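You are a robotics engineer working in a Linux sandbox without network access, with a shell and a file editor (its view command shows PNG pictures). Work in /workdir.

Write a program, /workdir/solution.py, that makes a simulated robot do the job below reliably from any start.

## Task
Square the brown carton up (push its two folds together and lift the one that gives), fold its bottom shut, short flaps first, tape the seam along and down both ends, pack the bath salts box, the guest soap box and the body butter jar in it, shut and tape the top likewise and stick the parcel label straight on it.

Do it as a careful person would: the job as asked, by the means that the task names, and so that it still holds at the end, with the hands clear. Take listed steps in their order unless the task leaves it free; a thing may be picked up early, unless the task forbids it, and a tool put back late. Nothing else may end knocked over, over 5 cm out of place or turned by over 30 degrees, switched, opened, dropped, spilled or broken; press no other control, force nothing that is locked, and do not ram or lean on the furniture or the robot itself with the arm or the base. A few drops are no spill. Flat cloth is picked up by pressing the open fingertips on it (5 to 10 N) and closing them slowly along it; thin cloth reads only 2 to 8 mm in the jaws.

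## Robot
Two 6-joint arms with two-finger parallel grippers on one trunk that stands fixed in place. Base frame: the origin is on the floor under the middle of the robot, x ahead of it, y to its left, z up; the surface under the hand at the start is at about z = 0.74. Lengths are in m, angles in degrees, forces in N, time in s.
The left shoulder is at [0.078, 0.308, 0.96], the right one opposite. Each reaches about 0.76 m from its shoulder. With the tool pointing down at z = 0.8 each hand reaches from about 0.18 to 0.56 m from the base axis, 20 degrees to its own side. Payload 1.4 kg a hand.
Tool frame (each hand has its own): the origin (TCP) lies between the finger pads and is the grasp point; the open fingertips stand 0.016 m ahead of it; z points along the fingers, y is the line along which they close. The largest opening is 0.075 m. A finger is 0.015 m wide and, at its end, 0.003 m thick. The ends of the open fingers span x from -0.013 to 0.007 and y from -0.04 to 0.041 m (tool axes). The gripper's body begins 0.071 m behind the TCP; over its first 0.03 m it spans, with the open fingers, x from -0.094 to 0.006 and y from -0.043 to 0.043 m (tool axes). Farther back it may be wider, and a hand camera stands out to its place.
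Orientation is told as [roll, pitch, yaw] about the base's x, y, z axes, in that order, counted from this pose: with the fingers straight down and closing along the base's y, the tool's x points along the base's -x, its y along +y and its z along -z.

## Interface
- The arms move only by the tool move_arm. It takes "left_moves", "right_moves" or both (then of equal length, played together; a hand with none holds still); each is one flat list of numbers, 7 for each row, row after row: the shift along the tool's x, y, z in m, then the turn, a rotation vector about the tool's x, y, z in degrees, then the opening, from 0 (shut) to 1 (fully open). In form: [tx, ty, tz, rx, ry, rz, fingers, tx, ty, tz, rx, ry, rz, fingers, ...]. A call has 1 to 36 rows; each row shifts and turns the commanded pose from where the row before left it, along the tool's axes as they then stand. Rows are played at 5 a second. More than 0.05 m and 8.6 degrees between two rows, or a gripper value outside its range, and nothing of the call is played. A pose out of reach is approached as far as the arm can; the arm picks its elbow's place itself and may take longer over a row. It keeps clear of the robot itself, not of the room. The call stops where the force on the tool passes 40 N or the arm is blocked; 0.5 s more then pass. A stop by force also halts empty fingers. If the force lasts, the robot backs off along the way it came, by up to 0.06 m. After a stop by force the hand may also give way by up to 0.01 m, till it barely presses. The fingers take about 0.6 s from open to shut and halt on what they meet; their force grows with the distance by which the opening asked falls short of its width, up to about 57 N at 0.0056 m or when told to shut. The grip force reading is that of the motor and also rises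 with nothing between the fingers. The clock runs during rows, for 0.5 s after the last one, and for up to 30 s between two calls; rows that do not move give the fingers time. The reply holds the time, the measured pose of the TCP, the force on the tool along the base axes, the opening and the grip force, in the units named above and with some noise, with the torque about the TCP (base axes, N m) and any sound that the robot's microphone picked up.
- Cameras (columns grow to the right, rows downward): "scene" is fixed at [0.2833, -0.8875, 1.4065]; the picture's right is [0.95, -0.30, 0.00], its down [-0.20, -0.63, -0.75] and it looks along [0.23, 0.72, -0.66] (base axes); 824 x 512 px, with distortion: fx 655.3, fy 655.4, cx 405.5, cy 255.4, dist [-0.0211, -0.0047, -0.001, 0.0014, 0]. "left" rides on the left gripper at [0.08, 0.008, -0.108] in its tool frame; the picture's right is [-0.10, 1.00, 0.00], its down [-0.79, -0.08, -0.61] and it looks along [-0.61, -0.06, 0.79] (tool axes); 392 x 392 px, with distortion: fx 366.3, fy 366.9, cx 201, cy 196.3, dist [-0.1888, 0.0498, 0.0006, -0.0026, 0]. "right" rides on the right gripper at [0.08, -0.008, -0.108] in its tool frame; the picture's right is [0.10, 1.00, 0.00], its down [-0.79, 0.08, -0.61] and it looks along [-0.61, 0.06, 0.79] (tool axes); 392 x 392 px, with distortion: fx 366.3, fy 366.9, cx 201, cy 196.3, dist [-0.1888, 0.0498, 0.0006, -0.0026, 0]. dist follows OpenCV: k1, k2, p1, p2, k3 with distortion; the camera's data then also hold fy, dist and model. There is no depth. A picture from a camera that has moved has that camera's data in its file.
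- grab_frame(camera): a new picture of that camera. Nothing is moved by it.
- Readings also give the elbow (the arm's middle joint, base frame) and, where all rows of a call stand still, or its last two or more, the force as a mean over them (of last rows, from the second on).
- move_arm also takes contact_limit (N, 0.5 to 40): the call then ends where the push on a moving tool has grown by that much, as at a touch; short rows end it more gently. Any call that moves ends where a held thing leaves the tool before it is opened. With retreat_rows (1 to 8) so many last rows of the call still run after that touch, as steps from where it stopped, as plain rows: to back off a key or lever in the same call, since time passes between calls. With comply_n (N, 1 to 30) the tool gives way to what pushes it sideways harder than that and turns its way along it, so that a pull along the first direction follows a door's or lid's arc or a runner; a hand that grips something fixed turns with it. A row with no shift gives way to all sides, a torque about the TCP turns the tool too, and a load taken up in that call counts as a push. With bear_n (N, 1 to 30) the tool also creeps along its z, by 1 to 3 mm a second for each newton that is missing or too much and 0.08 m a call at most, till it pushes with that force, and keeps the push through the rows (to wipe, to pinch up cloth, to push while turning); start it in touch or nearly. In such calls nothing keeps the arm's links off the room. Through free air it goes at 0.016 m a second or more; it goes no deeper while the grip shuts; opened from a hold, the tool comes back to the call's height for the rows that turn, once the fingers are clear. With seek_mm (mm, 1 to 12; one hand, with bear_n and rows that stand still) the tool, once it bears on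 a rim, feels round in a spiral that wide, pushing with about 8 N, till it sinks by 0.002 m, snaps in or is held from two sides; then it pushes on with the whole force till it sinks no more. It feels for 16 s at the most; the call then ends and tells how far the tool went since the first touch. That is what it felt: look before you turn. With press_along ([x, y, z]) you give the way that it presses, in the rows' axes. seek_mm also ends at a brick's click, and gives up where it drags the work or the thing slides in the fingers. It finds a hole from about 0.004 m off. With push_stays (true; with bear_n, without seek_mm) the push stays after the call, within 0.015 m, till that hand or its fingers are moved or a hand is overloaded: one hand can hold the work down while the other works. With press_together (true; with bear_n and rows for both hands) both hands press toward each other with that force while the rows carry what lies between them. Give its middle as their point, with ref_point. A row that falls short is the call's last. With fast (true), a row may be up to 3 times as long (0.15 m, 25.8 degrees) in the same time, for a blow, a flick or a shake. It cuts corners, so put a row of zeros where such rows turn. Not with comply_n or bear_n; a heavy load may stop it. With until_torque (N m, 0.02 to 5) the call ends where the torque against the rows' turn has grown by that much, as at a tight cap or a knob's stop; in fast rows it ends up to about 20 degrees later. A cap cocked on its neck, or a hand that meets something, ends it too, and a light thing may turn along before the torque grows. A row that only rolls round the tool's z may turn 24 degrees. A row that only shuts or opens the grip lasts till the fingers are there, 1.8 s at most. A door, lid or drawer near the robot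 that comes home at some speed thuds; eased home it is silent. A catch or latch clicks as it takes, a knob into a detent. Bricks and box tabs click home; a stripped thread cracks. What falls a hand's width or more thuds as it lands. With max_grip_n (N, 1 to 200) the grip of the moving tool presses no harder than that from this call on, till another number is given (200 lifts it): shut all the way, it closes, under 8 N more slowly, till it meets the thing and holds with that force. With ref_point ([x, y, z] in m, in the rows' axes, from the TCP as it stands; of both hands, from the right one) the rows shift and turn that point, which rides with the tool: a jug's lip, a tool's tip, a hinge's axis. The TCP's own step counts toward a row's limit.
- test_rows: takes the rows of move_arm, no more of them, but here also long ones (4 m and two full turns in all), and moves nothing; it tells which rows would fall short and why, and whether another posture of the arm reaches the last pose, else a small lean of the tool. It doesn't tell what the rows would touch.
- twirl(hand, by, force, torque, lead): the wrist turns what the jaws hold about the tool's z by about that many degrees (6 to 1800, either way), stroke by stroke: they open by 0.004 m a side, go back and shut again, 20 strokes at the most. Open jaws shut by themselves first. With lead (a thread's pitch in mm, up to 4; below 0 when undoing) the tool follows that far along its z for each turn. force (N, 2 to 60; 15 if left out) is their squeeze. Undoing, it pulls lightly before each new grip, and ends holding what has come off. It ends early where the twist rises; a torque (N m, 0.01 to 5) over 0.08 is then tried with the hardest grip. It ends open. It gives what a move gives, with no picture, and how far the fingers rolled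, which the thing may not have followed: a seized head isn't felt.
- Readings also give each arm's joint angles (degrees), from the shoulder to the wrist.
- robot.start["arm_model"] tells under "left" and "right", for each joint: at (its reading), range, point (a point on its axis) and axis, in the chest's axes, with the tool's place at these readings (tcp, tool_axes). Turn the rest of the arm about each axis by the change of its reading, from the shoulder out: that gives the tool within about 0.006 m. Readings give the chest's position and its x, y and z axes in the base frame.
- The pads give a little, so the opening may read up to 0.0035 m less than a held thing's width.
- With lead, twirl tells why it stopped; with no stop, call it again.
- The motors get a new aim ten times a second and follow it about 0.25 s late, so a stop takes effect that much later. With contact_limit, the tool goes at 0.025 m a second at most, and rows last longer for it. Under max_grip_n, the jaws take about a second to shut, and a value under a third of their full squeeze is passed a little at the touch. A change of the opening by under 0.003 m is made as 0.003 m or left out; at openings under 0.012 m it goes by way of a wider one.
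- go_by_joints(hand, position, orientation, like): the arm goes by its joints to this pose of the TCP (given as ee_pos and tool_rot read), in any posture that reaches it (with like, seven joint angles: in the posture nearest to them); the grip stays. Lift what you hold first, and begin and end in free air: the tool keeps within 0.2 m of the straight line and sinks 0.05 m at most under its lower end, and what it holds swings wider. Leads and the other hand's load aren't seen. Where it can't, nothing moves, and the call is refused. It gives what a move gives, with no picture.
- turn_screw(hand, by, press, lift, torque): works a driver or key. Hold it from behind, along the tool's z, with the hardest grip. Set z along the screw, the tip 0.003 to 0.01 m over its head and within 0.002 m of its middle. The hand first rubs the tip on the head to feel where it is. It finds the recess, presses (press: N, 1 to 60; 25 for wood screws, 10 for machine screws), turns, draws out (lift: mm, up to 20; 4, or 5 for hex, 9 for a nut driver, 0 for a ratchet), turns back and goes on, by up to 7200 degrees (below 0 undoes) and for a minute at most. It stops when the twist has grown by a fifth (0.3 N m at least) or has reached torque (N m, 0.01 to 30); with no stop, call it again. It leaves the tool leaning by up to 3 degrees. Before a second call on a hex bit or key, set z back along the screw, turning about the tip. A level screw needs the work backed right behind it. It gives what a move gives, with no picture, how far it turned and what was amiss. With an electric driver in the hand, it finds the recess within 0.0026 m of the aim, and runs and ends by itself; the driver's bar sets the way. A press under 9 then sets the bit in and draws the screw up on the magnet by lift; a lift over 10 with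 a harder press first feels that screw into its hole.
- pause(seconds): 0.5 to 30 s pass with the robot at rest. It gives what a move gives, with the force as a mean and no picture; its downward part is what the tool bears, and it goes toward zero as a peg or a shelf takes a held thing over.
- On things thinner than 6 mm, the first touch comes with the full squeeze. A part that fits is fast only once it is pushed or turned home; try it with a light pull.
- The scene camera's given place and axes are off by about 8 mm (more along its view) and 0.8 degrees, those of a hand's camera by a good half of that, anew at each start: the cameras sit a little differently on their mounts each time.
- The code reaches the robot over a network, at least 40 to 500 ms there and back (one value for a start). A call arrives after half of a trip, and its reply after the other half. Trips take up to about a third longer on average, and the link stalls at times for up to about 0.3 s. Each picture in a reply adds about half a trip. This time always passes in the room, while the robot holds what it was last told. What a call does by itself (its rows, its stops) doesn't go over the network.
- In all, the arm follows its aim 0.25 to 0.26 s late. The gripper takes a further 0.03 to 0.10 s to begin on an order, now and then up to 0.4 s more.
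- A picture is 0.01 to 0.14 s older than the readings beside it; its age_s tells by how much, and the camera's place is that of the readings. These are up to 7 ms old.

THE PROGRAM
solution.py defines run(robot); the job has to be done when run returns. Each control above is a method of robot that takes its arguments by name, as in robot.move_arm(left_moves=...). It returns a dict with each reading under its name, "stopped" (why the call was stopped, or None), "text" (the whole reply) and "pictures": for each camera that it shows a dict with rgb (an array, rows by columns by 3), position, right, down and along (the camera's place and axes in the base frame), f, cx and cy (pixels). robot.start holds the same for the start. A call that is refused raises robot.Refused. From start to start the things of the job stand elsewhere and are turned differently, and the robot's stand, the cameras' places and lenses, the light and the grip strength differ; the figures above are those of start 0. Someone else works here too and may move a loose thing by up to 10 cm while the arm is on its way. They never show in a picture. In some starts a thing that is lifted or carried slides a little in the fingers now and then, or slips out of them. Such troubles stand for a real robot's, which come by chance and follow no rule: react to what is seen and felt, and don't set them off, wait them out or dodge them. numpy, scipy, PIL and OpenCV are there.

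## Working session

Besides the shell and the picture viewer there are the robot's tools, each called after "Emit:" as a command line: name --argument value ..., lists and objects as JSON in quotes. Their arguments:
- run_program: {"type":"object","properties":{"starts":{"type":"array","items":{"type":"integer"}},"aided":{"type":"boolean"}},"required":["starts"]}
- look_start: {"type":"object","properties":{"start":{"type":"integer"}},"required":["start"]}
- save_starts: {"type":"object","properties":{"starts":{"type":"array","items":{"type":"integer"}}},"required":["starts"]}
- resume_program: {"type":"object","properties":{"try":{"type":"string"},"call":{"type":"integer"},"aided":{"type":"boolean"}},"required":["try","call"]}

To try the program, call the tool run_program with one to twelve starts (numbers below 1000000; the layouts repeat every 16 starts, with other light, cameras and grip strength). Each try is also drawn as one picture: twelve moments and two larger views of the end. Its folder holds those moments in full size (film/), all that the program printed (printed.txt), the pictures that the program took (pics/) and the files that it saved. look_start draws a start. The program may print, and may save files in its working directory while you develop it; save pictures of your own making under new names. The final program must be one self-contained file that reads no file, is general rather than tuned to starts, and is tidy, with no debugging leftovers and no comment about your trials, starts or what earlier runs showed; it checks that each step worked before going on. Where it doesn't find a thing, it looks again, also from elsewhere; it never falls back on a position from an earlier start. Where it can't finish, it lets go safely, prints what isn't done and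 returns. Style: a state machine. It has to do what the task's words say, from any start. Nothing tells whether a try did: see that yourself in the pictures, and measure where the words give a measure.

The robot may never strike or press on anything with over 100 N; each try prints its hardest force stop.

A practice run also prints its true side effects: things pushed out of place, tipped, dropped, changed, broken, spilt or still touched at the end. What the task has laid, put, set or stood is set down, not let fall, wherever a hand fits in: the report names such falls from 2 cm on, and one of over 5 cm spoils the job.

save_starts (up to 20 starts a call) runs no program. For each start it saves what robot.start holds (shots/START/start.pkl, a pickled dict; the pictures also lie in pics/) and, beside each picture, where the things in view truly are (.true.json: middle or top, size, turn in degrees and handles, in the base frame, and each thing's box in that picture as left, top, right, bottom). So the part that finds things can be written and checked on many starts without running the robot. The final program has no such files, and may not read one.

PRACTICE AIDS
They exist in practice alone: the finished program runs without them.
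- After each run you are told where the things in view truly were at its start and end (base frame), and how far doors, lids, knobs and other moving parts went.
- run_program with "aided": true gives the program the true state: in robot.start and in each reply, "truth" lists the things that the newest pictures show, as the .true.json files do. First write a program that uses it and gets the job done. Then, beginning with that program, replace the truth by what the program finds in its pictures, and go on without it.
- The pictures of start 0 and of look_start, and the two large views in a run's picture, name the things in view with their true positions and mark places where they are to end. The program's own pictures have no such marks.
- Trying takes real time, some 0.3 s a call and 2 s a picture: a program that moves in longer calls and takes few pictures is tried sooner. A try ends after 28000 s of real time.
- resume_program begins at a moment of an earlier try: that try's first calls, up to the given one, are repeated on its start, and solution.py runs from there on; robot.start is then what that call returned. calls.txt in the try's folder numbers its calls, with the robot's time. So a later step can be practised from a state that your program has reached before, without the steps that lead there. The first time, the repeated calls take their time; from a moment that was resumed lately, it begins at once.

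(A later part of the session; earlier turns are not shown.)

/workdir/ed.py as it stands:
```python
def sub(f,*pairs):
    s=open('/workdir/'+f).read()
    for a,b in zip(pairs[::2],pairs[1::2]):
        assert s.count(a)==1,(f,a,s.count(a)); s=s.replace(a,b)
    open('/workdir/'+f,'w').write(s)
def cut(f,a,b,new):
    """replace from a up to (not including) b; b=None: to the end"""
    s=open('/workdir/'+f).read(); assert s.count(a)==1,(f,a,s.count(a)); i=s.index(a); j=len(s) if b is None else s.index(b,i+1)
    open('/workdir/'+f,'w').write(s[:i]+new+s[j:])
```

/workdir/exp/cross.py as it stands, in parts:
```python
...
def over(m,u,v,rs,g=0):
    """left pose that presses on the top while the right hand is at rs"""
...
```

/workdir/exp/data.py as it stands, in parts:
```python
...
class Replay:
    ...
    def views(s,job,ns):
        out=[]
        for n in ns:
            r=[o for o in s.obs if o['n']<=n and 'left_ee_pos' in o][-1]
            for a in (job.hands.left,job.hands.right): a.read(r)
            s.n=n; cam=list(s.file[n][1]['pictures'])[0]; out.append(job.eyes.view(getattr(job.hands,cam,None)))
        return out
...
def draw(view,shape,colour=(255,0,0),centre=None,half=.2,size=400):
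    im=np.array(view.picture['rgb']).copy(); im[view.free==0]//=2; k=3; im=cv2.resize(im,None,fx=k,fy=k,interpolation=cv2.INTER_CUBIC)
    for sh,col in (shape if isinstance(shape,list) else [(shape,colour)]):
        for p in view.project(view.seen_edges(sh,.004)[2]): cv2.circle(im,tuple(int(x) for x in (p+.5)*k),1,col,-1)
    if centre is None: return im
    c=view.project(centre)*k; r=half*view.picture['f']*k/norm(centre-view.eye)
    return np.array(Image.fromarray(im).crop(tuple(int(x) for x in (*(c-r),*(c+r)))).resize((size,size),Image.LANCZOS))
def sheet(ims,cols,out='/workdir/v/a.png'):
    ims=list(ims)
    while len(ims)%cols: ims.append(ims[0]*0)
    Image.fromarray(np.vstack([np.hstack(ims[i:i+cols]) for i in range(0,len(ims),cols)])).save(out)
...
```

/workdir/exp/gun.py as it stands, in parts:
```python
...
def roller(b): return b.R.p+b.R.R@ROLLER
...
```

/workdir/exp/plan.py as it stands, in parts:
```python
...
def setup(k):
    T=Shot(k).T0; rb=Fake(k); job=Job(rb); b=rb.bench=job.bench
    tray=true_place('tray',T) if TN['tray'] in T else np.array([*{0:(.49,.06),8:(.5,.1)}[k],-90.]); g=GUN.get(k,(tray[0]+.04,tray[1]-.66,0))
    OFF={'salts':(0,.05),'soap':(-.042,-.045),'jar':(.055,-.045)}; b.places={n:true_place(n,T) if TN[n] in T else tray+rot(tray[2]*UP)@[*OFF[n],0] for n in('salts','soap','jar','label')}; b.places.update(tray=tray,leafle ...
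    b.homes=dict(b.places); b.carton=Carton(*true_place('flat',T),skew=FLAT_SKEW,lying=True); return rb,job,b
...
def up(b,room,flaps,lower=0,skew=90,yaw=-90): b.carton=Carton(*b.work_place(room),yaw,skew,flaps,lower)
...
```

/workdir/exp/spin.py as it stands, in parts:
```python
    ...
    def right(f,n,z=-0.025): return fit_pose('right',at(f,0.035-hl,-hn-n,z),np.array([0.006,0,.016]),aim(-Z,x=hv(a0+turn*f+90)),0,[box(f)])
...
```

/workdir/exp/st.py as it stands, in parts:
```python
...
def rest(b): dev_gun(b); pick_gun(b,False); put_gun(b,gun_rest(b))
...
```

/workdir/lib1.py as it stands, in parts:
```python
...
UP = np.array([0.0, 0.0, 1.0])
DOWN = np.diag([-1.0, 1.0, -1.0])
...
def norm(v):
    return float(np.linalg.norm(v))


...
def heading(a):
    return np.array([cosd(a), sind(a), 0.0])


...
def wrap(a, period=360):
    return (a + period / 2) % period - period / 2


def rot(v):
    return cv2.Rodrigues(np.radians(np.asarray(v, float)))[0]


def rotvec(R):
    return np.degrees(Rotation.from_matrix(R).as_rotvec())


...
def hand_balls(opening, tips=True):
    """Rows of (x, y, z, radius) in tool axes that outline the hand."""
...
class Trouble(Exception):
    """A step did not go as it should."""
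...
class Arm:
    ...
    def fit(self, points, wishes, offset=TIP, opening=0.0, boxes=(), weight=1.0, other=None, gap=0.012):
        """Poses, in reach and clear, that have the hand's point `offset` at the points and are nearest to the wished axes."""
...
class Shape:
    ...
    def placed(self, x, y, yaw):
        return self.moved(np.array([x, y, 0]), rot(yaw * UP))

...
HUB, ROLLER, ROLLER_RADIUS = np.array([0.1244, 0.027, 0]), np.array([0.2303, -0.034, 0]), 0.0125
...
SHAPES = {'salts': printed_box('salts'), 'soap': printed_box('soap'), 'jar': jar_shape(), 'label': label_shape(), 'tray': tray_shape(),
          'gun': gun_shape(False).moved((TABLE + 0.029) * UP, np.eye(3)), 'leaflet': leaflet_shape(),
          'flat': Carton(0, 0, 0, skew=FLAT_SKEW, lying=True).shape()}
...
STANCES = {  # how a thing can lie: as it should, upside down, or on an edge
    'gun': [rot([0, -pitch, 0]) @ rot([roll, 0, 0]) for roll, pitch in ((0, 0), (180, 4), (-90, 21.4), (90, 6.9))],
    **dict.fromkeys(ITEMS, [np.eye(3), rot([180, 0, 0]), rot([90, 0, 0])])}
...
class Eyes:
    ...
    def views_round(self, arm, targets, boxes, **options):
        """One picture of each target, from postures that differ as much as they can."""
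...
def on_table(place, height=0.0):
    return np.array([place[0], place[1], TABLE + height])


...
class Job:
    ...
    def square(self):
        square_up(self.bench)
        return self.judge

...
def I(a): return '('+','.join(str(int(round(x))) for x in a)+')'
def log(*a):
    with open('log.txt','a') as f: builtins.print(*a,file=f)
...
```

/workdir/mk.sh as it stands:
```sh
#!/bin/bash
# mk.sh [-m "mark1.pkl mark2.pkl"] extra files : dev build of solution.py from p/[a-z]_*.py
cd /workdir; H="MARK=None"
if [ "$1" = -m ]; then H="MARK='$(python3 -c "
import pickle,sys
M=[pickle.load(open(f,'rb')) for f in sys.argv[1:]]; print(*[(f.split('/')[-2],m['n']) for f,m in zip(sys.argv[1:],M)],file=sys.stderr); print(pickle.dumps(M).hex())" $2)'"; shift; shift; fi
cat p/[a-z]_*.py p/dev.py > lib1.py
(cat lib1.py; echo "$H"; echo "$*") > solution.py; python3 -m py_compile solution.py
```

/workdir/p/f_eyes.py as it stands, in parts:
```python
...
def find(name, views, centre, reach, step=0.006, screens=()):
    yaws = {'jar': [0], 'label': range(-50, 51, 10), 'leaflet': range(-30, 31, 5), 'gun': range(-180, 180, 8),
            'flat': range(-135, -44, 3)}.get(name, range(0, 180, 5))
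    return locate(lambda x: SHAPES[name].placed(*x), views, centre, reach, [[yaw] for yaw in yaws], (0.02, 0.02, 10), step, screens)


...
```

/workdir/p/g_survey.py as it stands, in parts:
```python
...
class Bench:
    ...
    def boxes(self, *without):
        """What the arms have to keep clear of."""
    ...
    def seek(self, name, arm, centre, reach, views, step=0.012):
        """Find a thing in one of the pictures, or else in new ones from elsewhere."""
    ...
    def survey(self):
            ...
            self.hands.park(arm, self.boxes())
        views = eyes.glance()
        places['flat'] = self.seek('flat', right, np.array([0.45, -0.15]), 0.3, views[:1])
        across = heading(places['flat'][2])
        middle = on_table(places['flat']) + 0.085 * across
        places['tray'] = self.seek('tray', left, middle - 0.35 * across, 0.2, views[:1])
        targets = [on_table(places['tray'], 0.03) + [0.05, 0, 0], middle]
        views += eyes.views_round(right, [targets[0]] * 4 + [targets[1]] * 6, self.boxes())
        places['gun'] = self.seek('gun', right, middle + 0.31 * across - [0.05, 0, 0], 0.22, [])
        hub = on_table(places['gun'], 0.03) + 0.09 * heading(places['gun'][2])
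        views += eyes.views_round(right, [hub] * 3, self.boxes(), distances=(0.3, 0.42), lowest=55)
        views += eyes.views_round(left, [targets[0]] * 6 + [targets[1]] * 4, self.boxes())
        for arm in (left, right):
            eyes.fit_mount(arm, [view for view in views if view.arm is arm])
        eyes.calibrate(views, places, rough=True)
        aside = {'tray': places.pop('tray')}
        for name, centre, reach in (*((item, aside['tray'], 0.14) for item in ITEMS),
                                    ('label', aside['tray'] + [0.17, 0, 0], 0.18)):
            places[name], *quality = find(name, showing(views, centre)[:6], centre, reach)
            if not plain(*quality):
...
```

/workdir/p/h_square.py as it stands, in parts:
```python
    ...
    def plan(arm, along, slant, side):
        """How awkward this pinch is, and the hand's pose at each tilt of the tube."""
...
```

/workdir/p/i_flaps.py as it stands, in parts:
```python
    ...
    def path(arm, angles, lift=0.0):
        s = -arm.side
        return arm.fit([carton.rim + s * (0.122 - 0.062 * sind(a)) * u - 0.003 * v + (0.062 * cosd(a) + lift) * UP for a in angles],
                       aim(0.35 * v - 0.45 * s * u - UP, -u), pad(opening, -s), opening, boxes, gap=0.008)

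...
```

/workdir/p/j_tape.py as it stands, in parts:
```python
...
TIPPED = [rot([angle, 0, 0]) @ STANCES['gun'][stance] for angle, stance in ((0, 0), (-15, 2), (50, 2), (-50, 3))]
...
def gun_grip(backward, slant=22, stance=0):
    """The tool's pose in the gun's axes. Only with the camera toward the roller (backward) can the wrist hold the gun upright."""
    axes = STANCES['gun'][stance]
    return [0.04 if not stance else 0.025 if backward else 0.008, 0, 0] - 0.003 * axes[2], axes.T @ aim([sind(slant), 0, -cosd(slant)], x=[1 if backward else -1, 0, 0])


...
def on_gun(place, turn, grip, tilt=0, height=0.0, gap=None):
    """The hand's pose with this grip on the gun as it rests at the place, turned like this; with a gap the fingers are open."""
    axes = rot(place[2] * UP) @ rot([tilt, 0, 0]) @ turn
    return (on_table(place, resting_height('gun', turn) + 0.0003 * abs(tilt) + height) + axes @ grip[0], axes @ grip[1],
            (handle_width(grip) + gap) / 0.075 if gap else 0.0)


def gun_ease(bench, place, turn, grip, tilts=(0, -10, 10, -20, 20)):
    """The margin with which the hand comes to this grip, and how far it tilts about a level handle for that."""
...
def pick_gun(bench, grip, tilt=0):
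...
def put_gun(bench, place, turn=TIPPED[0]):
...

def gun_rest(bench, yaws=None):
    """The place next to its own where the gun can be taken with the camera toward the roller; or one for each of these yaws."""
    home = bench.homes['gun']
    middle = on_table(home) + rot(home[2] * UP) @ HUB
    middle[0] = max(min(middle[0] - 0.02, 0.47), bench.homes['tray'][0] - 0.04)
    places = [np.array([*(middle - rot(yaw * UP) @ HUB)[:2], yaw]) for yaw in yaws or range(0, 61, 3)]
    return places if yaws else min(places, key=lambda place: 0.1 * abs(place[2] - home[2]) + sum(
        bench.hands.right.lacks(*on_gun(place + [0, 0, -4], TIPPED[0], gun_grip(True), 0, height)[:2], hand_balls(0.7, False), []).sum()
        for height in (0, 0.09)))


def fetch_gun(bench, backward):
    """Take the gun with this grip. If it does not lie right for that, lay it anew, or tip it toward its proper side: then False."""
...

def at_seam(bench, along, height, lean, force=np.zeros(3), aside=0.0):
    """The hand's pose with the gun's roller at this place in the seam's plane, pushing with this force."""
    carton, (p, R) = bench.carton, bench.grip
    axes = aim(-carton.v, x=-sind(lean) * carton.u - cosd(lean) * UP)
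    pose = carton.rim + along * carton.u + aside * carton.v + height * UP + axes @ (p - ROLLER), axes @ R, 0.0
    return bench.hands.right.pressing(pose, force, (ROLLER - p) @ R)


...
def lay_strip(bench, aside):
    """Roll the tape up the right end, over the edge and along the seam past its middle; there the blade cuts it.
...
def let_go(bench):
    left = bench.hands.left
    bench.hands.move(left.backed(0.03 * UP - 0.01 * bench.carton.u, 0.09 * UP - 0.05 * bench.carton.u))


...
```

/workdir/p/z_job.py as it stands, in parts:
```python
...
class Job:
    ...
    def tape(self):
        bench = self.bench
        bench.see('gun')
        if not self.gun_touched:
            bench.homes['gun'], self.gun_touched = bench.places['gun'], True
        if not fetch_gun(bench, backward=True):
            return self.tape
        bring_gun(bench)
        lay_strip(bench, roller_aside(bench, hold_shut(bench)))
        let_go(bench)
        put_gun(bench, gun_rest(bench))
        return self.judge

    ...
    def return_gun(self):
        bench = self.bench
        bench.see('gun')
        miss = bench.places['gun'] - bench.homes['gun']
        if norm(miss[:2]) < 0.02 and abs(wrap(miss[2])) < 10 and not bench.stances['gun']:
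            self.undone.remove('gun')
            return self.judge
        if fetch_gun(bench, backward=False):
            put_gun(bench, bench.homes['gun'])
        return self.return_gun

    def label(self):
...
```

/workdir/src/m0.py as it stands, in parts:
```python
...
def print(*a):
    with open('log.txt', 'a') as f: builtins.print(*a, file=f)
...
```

```bash
cd /workdir && cat > /tmp/e.py <<'E'
from ed import *
cut('p/j_tape.py','def gun_rest','def at_seam','''def gun_rests(bench, yaws):
    """Places for the gun next to its own, well within reach."""
    home = bench.homes['gun']
    x, y, _ = on_table(home) + rot(home[2] * UP) @ HUB
    middle = np.array([max(min(x - 0.02, 0.47), bench.homes['tray'][0] - 0.04), max(y, -0.68), 0])
    return [middle - rot(yaw * UP) @ HUB + yaw * UP for yaw in yaws]


def gun_rest(bench):
    """The one where it can be taken with the camera toward the roller."""
    def lacks(place, height):
        p, R, _ = on_gun(place - 4 * UP, TIPPED[0], gun_grip(True), 0, height)
        return bench.hands.right.lacks(p, R, hand_balls(0.7, False), []).sum()

    return min(gun_rests(bench, range(0, 61, 3)),
               key=lambda place: 0.1 * abs(place[2] - bench.homes['gun'][2]) + lacks(place, 0) + lacks(place, 0.09))


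def move_gun(bench, goal):
    """Lay the gun at the goal or as near as the hand reaches, and give that place. One that lies wrong is only tipped over."""
    place, stance = bench.places['gun'], bench.stances['gun']
    turn, tipped, options = STANCES['gun'][stance], TIPPED[stance], []
    if stance:
        goals = [(2e-5 * abs(rest[2] - 20), rest) for rest in gun_rests(bench, range(-150, 136, 15))]
    else:
        goals = zip(np.linspace(0, 0.05, 6), np.linspace(goal, gun_rest(bench), 6))
    grips = [(1e-4 * abs(slant - 22), gun_grip(side, slant, stance)) for side in (False, True) for slant in range(-38, 53, 10)]
    picks = [(cost, grip, *gun_ease(bench, place, turn, grip)) for cost, grip in grips]
    for (goal_cost, goal), (grip_cost, grip, ease, tilt) in itertools.product(goals, picks):
        if ease > -0.02 and (ease := min(ease, gun_ease(bench, goal, tipped, grip)[0])) > -0.02:
            options.append((ease - goal_cost - grip_cost, goal, grip, tilt))
    if not options:
        raise Trouble('the gun is out of reach')
    ease, goal, grip, tilt = max(options, key=lambda option: option[0])
    log('move_gun', stance, round(ease * 1000), tilt, I(rotvec(DOWN @ turn @ grip[1])), I(goal * [1000, 1000, 1]))
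    pick_gun(bench, grip, tilt)
    put_gun(bench, goal, tipped)
    return goal


def gun_is_ready(bench):
    """Whether the gun lies right for the grip that taping needs."""
    place = bench.places['gun']
    least = -0.01 if norm((place - gun_rest(bench)) * [1, 1, 0.003]) < 0.025 else 0.008
    return not bench.stances['gun'] and gun_ease(bench, place, TIPPED[0], gun_grip(True), [0])[0] > least


''')
sub('p/z_job.py','''        if not fetch_gun(bench, backward=True):
            return self.tape
''','''        if not gun_is_ready(bench):
            move_gun(bench, gun_rest(bench))
            return self.tape
        pick_gun(bench, gun_grip(True))
''','''        miss = bench.places['gun'] - bench.homes['gun']
        if norm(miss[:2]) < 0.02 and abs(wrap(miss[2])) < 10 and not bench.stances['gun']:
            self.undone.remove('gun')
            return self.judge
        if fetch_gun(bench, backward=False):
            put_gun(bench, bench.homes['gun'])
        return self.return_gun
''','''        miss, stance = bench.places['gun'] - bench.homes['gun'], bench.stances['gun']
        if norm(miss[:2]) < 0.02 and abs(wrap(miss[2])) < 10 and not stance:
            self.undone.remove('gun')
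            return self.judge
        place = move_gun(bench, bench.homes['gun'])
        if not stance:
            bench.homes['gun'] = place
        return self.return_gun
''')
E
PYTHONPATH=. python3 /tmp/e.py; ./mk.sh "TROUBLES=6"; python3 --version; grep -n "fetch_gun\|lay_strip" exp/plan.py; cat > exp/gq.py <<'E'
from plan import *
import time
for k,pl in [(k,None) for k in (0,4,6,9,12,13,14)]+[(12,(.478,-.701,26)),(12,(.391,-.777,0)),(12,(.46,-.75,-20)),(12,(.49,-.677,-25)),(14,(.55,-.637,0)),(14,(.52,-.71,25)),(14,(.52,-.71,-25)),(9,(.519,-.693,76))]:
    rb,job,b=setup(k); up(b,.155,(45,88,45,88)); home=b.homes['gun']=b.places['gun']=np.array(pl) if pl else b.homes['gun']; s=[]; t=time.time()
    lib1.log=lambda *a:s.append(a[2:]); lib1.pick_gun=lambda b,g,t=0:None
    def put(b,r,t): b.places['gun']=r
    lib1.put_gun=put
    try:
        for i in range(3):
            if gun_is_ready(b): break
            move_gun(b,gun_rest(b))
        else: s.append('LOOP')
        s.append('|'); move_gun(b,home)
    except Trouble: s.append('X')
    print(k,I(home*[1000,1000,1]),s,round(time.time()-t,1),flush=True)
E
python3 -W ignore exp/gq.py
```

```text
Python 3.13.15
56:    while not fetch_gun(b,True): pass
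57:    bring_gun(b); hold_shut(b); lay_strip(b); let_go(b); put_gun(b,gun_rest(b)); assert fetch_gun(b,False); put_gun(b,b.homes['gun'])
0 (442,-617,0) [(12, 0, '(0,-22,0)', '(357,-648,15)'), '|', (12, 0, '(0,-22,0)', '(442,-617,0)')] 0.4
4 (370,-504,-1) [(12, 0, '(0,-22,0)', '(367,-555,24)'), '|', (12, 0, '(0,-22,0)', '(370,-504,-1)')] 0.5
6 (358,-593,-7) [(12, 0, '(0,-22,0)', '(352,-640,15)'), '|', (12, 0, '(0,-22,0)', '(358,-593,-7)')] 0.5
9 (387,-683,17) ['|', (12, 0, '(0,-22,0)', '(387,-683,17)')] 0.3
12 (391,-677,0) [(12, 0, '(0,-22,0)', '(354,-702,12)'), '|', (12, 0, '(0,-22,0)', '(391,-677,0)')] 0.4
13 (448,-645,-24) [(12, 0, '(0,-22,0)', '(354,-723,12)'), '|', (12, 0, '(0,-22,0)', '(448,-645,-24)')] 0.4
14 (452,-637,0) [(12, 0, '(0,-22,0)', '(357,-668,15)'), '|', (12, 0, '(0,-22,0)', '(452,-637,0)')] 0.4
12 (478,-701,26) [(5, -10, '(34,0,-177)', '(371,-703,27)'), '|', (5, 0, '(34,0,-177)', '(478,-701,26)')] 0.5
12 (391,-777,0) [(10, 0, '(0,-52,0)', '(354,-732,12)'), '|', (10, 0, '(0,-52,0)', '(391,-777,0)')] 0.4
12 (460,-750,-20) [(10, 0, '(0,-52,0)', '(354,-732,12)'), '|', (10, 0, '(0,-52,0)', '(460,-750,-20)')] 0.3
12 (490,-677,-25) [(10, 0, '(0,-42,0)', '(354,-732,12)'), '|', (10, 0, '(0,-42,0)', '(490,-677,-25)')] 0.3
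14 (550,-637,0) [(10, 0, '(0,-52,0)', '(357,-668,15)'), '|', (10, 0, '(0,-52,0)', '(550,-637,0)')] 0.4
14 (520,-710,25) [(0, -20, '(34,0,-177)', '(367,-708,24)'), '|', (0, 0, '(34,0,-177)', '(520,-710,25)')] 0.4
14 (520,-710,-25) [(10, 0, '(0,-52,0)', '(354,-732,12)'), '|', (10, 0, '(0,-52,0)', '(520,-710,-25)')] 0.3
9 (519,-693,76) [(-4, -20, '(28,0,178)', '(401,-673,45)'), '|', (-4, 0, '(28,0,178)', '(519,-693,76)')] 0.5
```

```bash
cd /workdir && grep -n "^#" runs/118_start28/log.txt | sed -n 10,18p | cut -c1-60; cat > /tmp/q.py <<'E'
import sys; sys.path.insert(0,'/workdir/exp')
from data import *
R=Replay('/workdir/runs/118_start28'); job=R.job(sorted(glob.glob(R.d+'/mark_*-square.pkl'))[0]); b=job.bench
ks=[k for k in sorted(R.file) if 30<k<56]; views=R.views(job,ks); f=b.carton; c=f.place+(.085+.31)*heading(f.yaw)-[.05,0,0]; print(c,b.places['gun']); ims=[]
for k,v in zip(ks,views):
    p,*q=find('gun',[v],c,.22,.012); print(k,v.arm and v.arm.name,I(p*[1000,1000,1]),np.round(q,2))
    if v.arm and len(ims)<6: ims.append(cv2.resize(draw(v,SHAPES['gun'].placed(*p)),(392,392),interpolation=cv2.INTER_AREA))
sheet(ims,3)
E
python3 -W ignore /tmp/q.py; grep -n "^def find(" -A12 p/f_eyes.py
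```

```text
11:#26 R(370,-317,1064)e(4,-3,0)f(0,1,-2)w75  
12:#29 R(276,-413,993)e(-1,1,-3)f(1,1,2)w75  
13:#32 R(393,-511,960)e(1,0,3)f(-2,5,0)w75  
14:#35 R(371,-639,1011)e(1,3,0)f(0,1,-2)w75  
15:#38 R(450,-608,1006)e(-1,3,2)f(-4,7,-2)w75  
16:#41 R(423,-614,916)e(0,2,-3)f(6,-3,0)w75  
17:#42 R(438,-603,963)e(-1,1,-5)f(5,-2,-1)w75  
18:#45 R(503,-632,1037)e(3,0,5)f(-10,4,-4)w75  
19:#48 L(335,182,1003)e(0,3,-2)f(-1,1,2)w75  
[ 0.4274 -0.6639  0.74  ] [  0.6223  -0.6929 162.6576]
31 right (587,-573,47) [0.53 0.  ]
34 right (392,-537,99) [0.14 0.  ]
37 right (622,-690,165) [0.74 0.44]
40 right (395,-760,26) [0.95 1.  ]
44 right (394,-757,24) [0.73 1.  ]
47 right (393,-761,26) [0.95 1.  ]
50 left (421,-538,16) [0.36 0.  ]
53 left (368,-497,84) [0.03 0.  ]
159:def find(name, views, centre, reach, step=0.006, screens=()):
160-    yaws = {'jar': [0], 'label': range(-50, 51, 10), 'leaflet': range(-30, 31, 5), 'gun': range(-180, 180, 8),
161-            'flat': range(-135, -44, 3)}.get(name, range(0, 180, 5))
162-    return locate(lambda x: SHAPES[name].placed(*x), views, centre, reach, [[yaw] for yaw in yaws], (0.02, 0.02, 10), step, screens)
163-
164-
165-def find_fallen(name, views, centre, reach, screens=()):
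166-    """The place and the stance of a thing that may lie in any way; an item may also be tilted on the tray's rim."""
167-    shapes, flat = [resting(name, stance) for stance in range(len(STANCES[name]))], 0.01 if name == 'gun' else 1
168-
169-    def make(x):
170-        tilt = rot([*x[4:6], 0])
171-        return shapes[round(x[3])].moved((TABLE + x[6]) * UP - TABLE * tilt[:, 2], tilt).placed(*x[:3])
```

View /workdir/v/a.png

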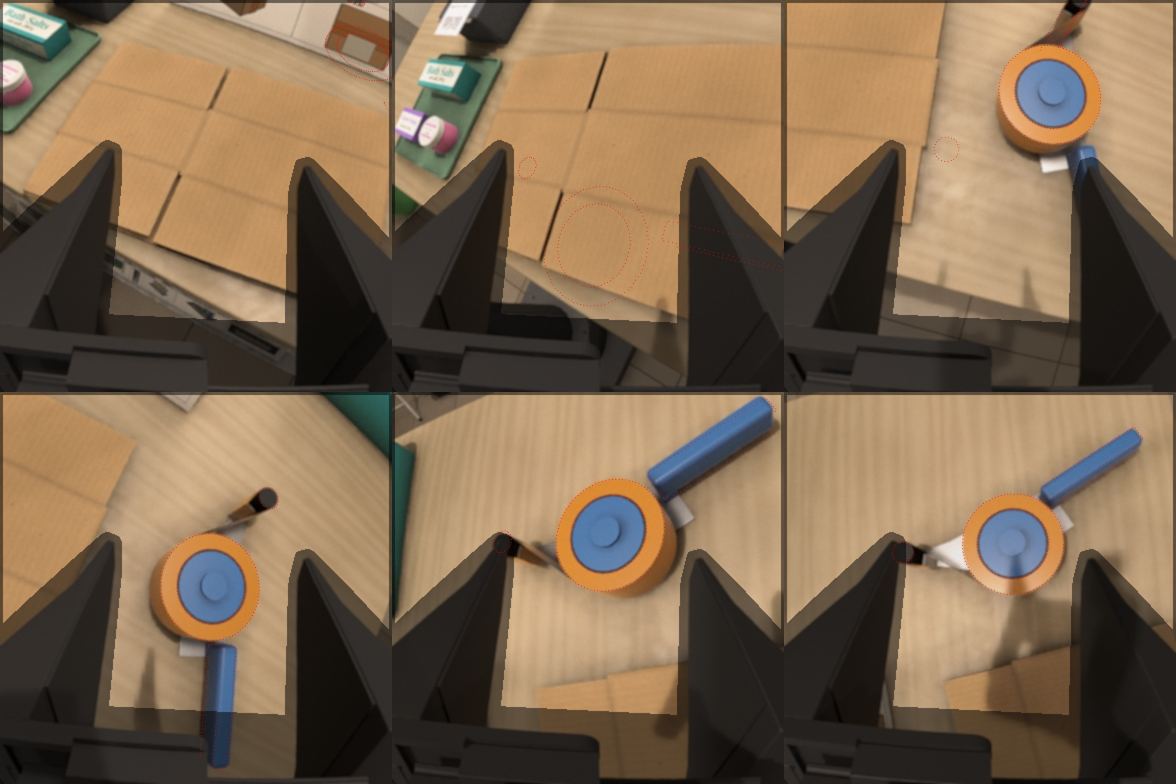

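```bash
cd /workdir && cat > /tmp/e.py <<'E'
from ed import *
sub('p/g_survey.py','''        places['gun'] = self.seek('gun', right, middle + 0.31 * across - [0.05, 0, 0], 0.22, [])
        hub = on_table(places['gun'], 0.03) + 0.09 * heading(places['gun'][2])
        views += eyes.views_round(right, [hub] * 3, self.boxes(), distances=(0.3, 0.42), lowest=55)
''','''        gun = self.seek('gun', right, middle + 0.31 * across - [0.05, 0, 0], 0.22, [])
        hub = on_table(gun, 0.03) + 0.09 * heading(gun[2])
        views += eyes.views_round(right, [hub] * 3, self.boxes(), distances=(0.3, 0.42), lowest=55)
        places['gun'] = max((find('gun', [view], hub, 0.18, 0.012) for view in views[-3:]), key=lambda fit: sum(fit[1:]))[0]
''')
sub('p/j_tape.py','''    middle = np.array([max(min(x - 0.02, 0.47), bench.homes['tray'][0] - 0.04), max(y, -0.68), 0])
    return [middle - rot(yaw * UP) @ HUB + yaw * UP for yaw in yaws]
''','''    hub = max(min(x - 0.02, 0.47), bench.homes['tray'][0] - 0.04), max(y, -0.68)
    return [np.append(hub - (rot(yaw * UP) @ HUB)[:2], yaw) for yaw in yaws]
''','place - 4 * UP, TIPPED','place - [0, 0, 4], TIPPED')
sub('exp/plan.py','    while not fetch_gun(b,True): pass\n','    while not gun_is_ready(b): move_gun(b,gun_rest(b))\n    pick_gun(b,gun_grip(True))\n',"lay_strip(b); let_go(b); put_gun(b,gun_rest(b)); assert fetch_gun(b,False); put_gun(b,b.homes['gun'])","lay_strip(b,0); let_go(b); put_gun(b,gun_rest(b)); move_gun(b,b.homes['gun'])")
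E
PYTHONPATH=. python3 /tmp/e.py; ./mk.sh "TROUBLES=6"; sed -i 's/(12,(.478,-.701,26))/(12,(.394,-.76,26))/' exp/gq.py; python3 -W ignore exp/gq.py | sed -n 8p; cat p/h_square.py
```

```text
12 (394,-760,26) [(2, -10, '(0,-52,0)', '(360,-744,18)'), '|', (2, 0, '(0,-52,0)', '(394,-760,26)')] 0.5
# ---------------------------------------------------------------- squaring the carton and standing it up

FLAT_SIDE = np.array([0.006, 0.0, 0.016])


def pad(opening, finger):
    """The end of one finger's pad, in tool axes."""
    return np.array([0.0, finger * 0.0375 * opening, 0.016])


def square_up(bench):
    """Push the two folds together and lift the right one; then bend the tube past square, as it springs back.

    The flat carton opens only if the left fingertip's corner pushes near the table and the right finger overhangs.
    Past square that finger lies on the fold like a lid, so that the tube needs the left hand no longer.
    """
    hands, carton, boxes = bench.hands, bench.carton, bench.boxes('carton')
    left, right, u, away = hands.left, hands.right, carton.u, -carton.axes[:, 2]
    fold = carton.place - (LONG / 2 + 0.008) * u - 0.02 * away

    def stop(shift, force=0.0, weight=0.0, height=0.0, lean=0.55):
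        wish = aim(lean * u + 0.4 * away - UP, x=0.15 * u - away)
        pose, = left.fit([fold + (shift - 0.004) * u + (floor + height) * UP], wish, boxes=boxes)
        return left.pressing(pose, force * u - weight * UP)

    def push(angle, shift, force=0.0, height=0.0):
        overhang = np.interp(angle, (0, 30, 60, 90, 105, 120), (7, 19, 25, 45, 58, 66))
        face, depth = cosd(overhang) * u + sind(overhang) * UP, np.interp(angle, (0, 20, 45), (0.005, 0.011, 0.02))
        point = fold + (shift + LONG + SHORT * cosd(angle)) * u + (CARD + SHORT * sind(angle) + height) * UP + (0.004 + 0.3 * depth) * face
        wish = aim(sind(overhang - 8.5) * u + 0.3 * away - cosd(overhang - 8.5) * UP, x=-away)
        pose, = right.fit([point], wish, TIP - [0, 0, depth], boxes=boxes)
        return right.pressing(pose, -force * (cosd(overhang - 7) * u + sind(overhang - 7) * UP))

    def check(angle):
        diagonal = norm([LONG + SHORT * cosd(angle), SHORT * sind(angle)])
        log('gap', norm(left.tip() - right.tip()) - diagonal)
        if abs(norm(left.tip() - right.tip()) - diagonal - 0.004) > 0.016:
            raise Trouble('the carton does not open between the hands')

    start, floor = carton.skew if carton.skew > 8 else 1, 0.0
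    hands.travel(left, [stop(0, height=height) for height in (0.1, 0.05)], bench.boxes())
    hands.travel(right, [push(start, 0.02, height=height) for height in (0.1, 0.05)], bench.boxes())
    bench.confirm_carton(left, right)
    hands.move(stop(0, height=0.012), push(start, 0.02, height=0.015), step=0.015)
    hands.settle(left, right)
    for height in (0.004, 0.001, -0.0015, -0.004):
        hands.move(stop(0, height=height), push(start, 0.02), step=0.006)
        if left.force[2] > 10 or left.tip()[2] > TABLE + height + 0.004:
            break
    floor = np.clip(left.tip()[2] - TABLE - 0.001, -0.005, 0.008)
    hands.move([stop(0, 0, 5), stop(0, 4, 4)], [push(start, 0, 6), push(max(start, 8), 0, 11)], step=0.006)
    check(start)
    steps = [step for step in ((14, 14), (16, 22), (20, 28), (20, 28), (30, 22), (45, 9)) if step[0] > start + 4]
    if steps:
        hands.move([stop(0, max(force - 6, 6), 4 * (angle < 45)) for angle, force in steps],
                   [push(angle, 0, force) for angle, force in steps], step=0.008)
        check(42)
    steps = ((max(start, 60), 0, 0.002, 0.55), (78, 0, 0.028, 0.55), (85, 0.05, 0.028, 0.85), (100, 0.05, 0.024, 0.9), (112, 0.05, 0.022, 0.9))
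    hands.move([stop(shift, 3, 0, height, lean) for _, shift, height, lean in steps],
               [push(angle, shift, 3) for angle, shift, *_ in steps], step=0.008)
    hands.move(left.backed(0.01 * UP - 0.02 * u, 0.1 * (UP - u), 0.2 * (UP - u) - 0.05 * away, boxes=boxes))
    hands.move(right=[push(angle, 0.05, 2) for angle in (120, 130, 141)], step=0.008)
    hands.wait(2)
    hands.move(right=[push(angle, 0.05) for angle in (130, 115, 100)] + [push(95, 0.06, height=0.06)], step=0.012)
    bench.carton = Carton(*(carton.place + 0.05 * u)[:2], carton.yaw, 86, lying=True)


def stand_up(bench):
    """Pinch the upper flap at the near end, lift the lying tube by it, and tip it onto its far end.

    A hand that cannot be level so near its base wedges the flap with a soft grip, which shuts as the tube tilts.
    """
    hands, lying = bench.hands, bench.carton
    standing = Carton(*bench.work_place(0.155), -90, lying.skew, lower=lying.lower)
    boxes, tilts, leans, bite = bench.boxes('carton'), np.arange(0, 91, 7.5), np.arange(0, 101, 2.5), 0.04
    shares = np.minimum(1, tilts / 60)
    turns = np.array([[rot(share * wrap(-90 - lying.yaw) * UP) @ lying.axes @ rot([-a, 0, 0]) for a in leans] for share in shares])
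    heel = np.array([0, TABLE - lying.middle[2], -DEEP / 2 - FLAP])
    first, last = lying.middle + lying.axes @ heel, standing.middle + standing.axes @ heel
    heels = first + shares[:, None] ** 1.6 * (last - first) + np.interp(tilts, (20, 40, 53, 60, 68), (0, 0.02, 0.02, 0.01, 0))[:, None] * UP
    tubes = turns[np.arange(len(tilts)), np.searchsorted(leans, tilts)]
    spot = (lying.on_flap(2, 0, FLAP - bite) - lying.middle) @ lying.axes
    wedges, leads = np.radians(leans - tilts[:, None]), np.clip((tilts - 30) / 6, 0, 5)
    wedges *= (wedges > 0) & (tilts[:, None] < 55) | (tilts[:, None] > 65)
    widths = bite * np.sin(wedges) + CARD * np.cos(wedges)

    def plan(arm, along, slant, side):
        """How awkward this pinch is, and the hand's pose at each tilt of the tube."""
        axes = turns @ aim([-sind(slant), 0, -cosd(slant)], x=[side, 0, 0])
        places = heels + tubes @ (spot - heel + [along, 0, 0])
        places = places[:, None] - axes @ TIP + side * widths[..., None] / 2 * axes[..., 1]
        fine = arm.can(places, axes, 0.5, boxes)
        for back in (0, (bite + 0.014) / cosd(slant)):
            fine[0] &= arm.can(places[0] - back * axes[0, :, :, 2], axes[0], 0.7, boxes + lying.panels())
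        ahead = leans - (tilts + leads)[:, None]
        misfits = np.maximum(ahead, -2.5 * ahead) * np.where(tilts > 60, 0.4, 1)[:, None] + 1000 * ~fine
        poses = [(places[i, best], axes[i, best], widths[i, best] / 0.075) for i, best in enumerate(misfits.argmin(1))]
        jump = np.abs(np.diff([inverse(arm.side, p, R) for p, R, _ in poses], axis=0)).max()
        cost = misfits.min(1).max() + misfits.min(1).mean() + 200 * abs(along) + 0.1 * abs(slant) + max(jump - 25, 0)
        return cost, arm, poses, back, (arm.name, along, slant, side, I(leans[misfits.argmin(1)]))

    cost, arm, poses, back, g = min((plan(arm, along, slant, side) for arm in (hands.left, hands.right) for along in (-0.02, 0, 0.02)
                               for slant in range(-48, 49, 8) for side in (1, -1)), key=lambda entry: entry[0])
    log('grasp', g, round(cost))
    if cost > 1000:
        raise Trouble('the lying carton is out of reach')
    p, R, opening = poses[0]
    opening, loose = min(opening + 0.3, 1), [(p, R, 0.32 + abs(wedged)) for p, R, wedged in poses[9:]]
    poses = [(p, R, 0.0) for p, R, _ in poses]
    hands.travel(arm, [(p - back * R[:, 2], R, opening)], boxes + lying.panels())
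    bench.confirm_carton(arm)
    hands.go(arm, (p, R, opening), step=0.015)
    hands.go(arm, poses[0], max_grip_n=8)
    for pose in poses[1:9]:
        with contextlib.suppress(Slipped):
            hands.go(arm, pose, step=0.012, max_grip_n=8 if arm.width > 0.012 else 200)
    if not 0.001 < arm.width < 0.012:
        raise Trouble('the flap is not between the fingers')
    hands.go(arm, [(None, None, 0.15)] + loose, step=0.006, max_grip_n=200)
    hands.go(arm, arm.backed(0.065 * UP, opening=0.6))
    bench.carton = standing


def carry(bench, axle, way, force):
    """Hold the end walls between two fingertips, which make an axle through this point, and take it along the way.

    The way has the axle's place, the carton's yaw and a time to stay there.
    """
    hands, carton, boxes = bench.hands, bench.carton, bench.boxes('carton')
    arms = (hands.left, hands.right)

    def hold(arm, point, yaw, force=0.0, gap=0.0, lift=0.0):
        inward, swept = arm.side * heading(yaw), Box(point, yaw, [LONG / 2 + CARD, 0.15, 0.15])
        wish = rot(-10 * heading(yaw)) @ aim(inward - UP, x=0.15 * inward - heading(yaw + 90))
        pose, = arm.fit([point - (LONG / 2 + CARD + 0.002 + gap) * inward + lift * UP], wish, FLAT_SIDE, boxes=boxes + [swept])
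        return arm.pressing(pose, force * inward, FLAT_SIDE)

    def both(*steps, **options):
        hands.move(*([hold(arm, *step) for step in steps] for arm in arms), **options)

    start, end = (axle, carton.yaw), way[-1][:2]
    for arm in arms:
        hands.travel(arm, [hold(arm, *start, 0, 0.035, 0.1)], bench.boxes())
    bench.confirm_carton(*arms)
    both((*start, 0, 0.025, 0.02), (*start, 0, 0.015))
    hands.settle(*arms)
    both(start, (*start, force), step=0.008)
    gap = norm(hands.left.tip(FLAT_SIDE) - hands.right.tip(FLAT_SIDE)) - LONG - 2 * CARD
    log('gap', gap)
    if abs(gap) > 0.025:
        raise Trouble('the carton is not between the hands')
    for point, yaw, seconds in way:
        both((point, yaw, force), step=0.01)
        if seconds:
            hands.wait(seconds)
    both(end, (*end, 0, 0.015), step=0.01)
    both((*end, 0, 0.04, 0.05), (*end, 0, 0.05, 0.11))


def shift(bench, place, yaw=-90):
    """Slide the standing carton, once it is braced by a shut end or by its folded flaps."""
    carton = bench.carton
    axle = carton.middle + 0.015 * UP
    carry(bench, axle, [(axle + share * (on_table(place) - carton.place), carton.yaw + share * wrap(yaw - carton.yaw), 0)
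                        for share in (0.33, 0.67, 1)], 11 if carton.lower else 6)
    bench.carton = Carton(*place, yaw, carton.skew, carton.flaps, carton.lower)


def turn_over(bench, place):
    """Bring the taped end down. Lifted off its centre of mass, the carton rolls away from the robot by its own weight."""
    carton = bench.carton
    back, low, top, landing = (0.036, 0.0, 0.147, 0.087) if carton.lying else (0.016, 0.027, 0.165, 0.08)
    axle = carton.middle - back * heading(carton.yaw + 90) - low * UP
    end = on_table(place) + [0 if carton.lying else back, 0, 0]
    hanging = end + [-0.06, 0, top]
    carry(bench, axle, [((axle + hanging) / 2, carton.yaw, 0), (hanging, -90, 5), (end + [-0.04, 0, 0.125], -90, 0),
                        (end + [-0.015, 0, 0.105], -90, 0), (end + landing * UP, -90, 0)], 13)
    bench.carton = Carton(*place, -90, lower=90)
```

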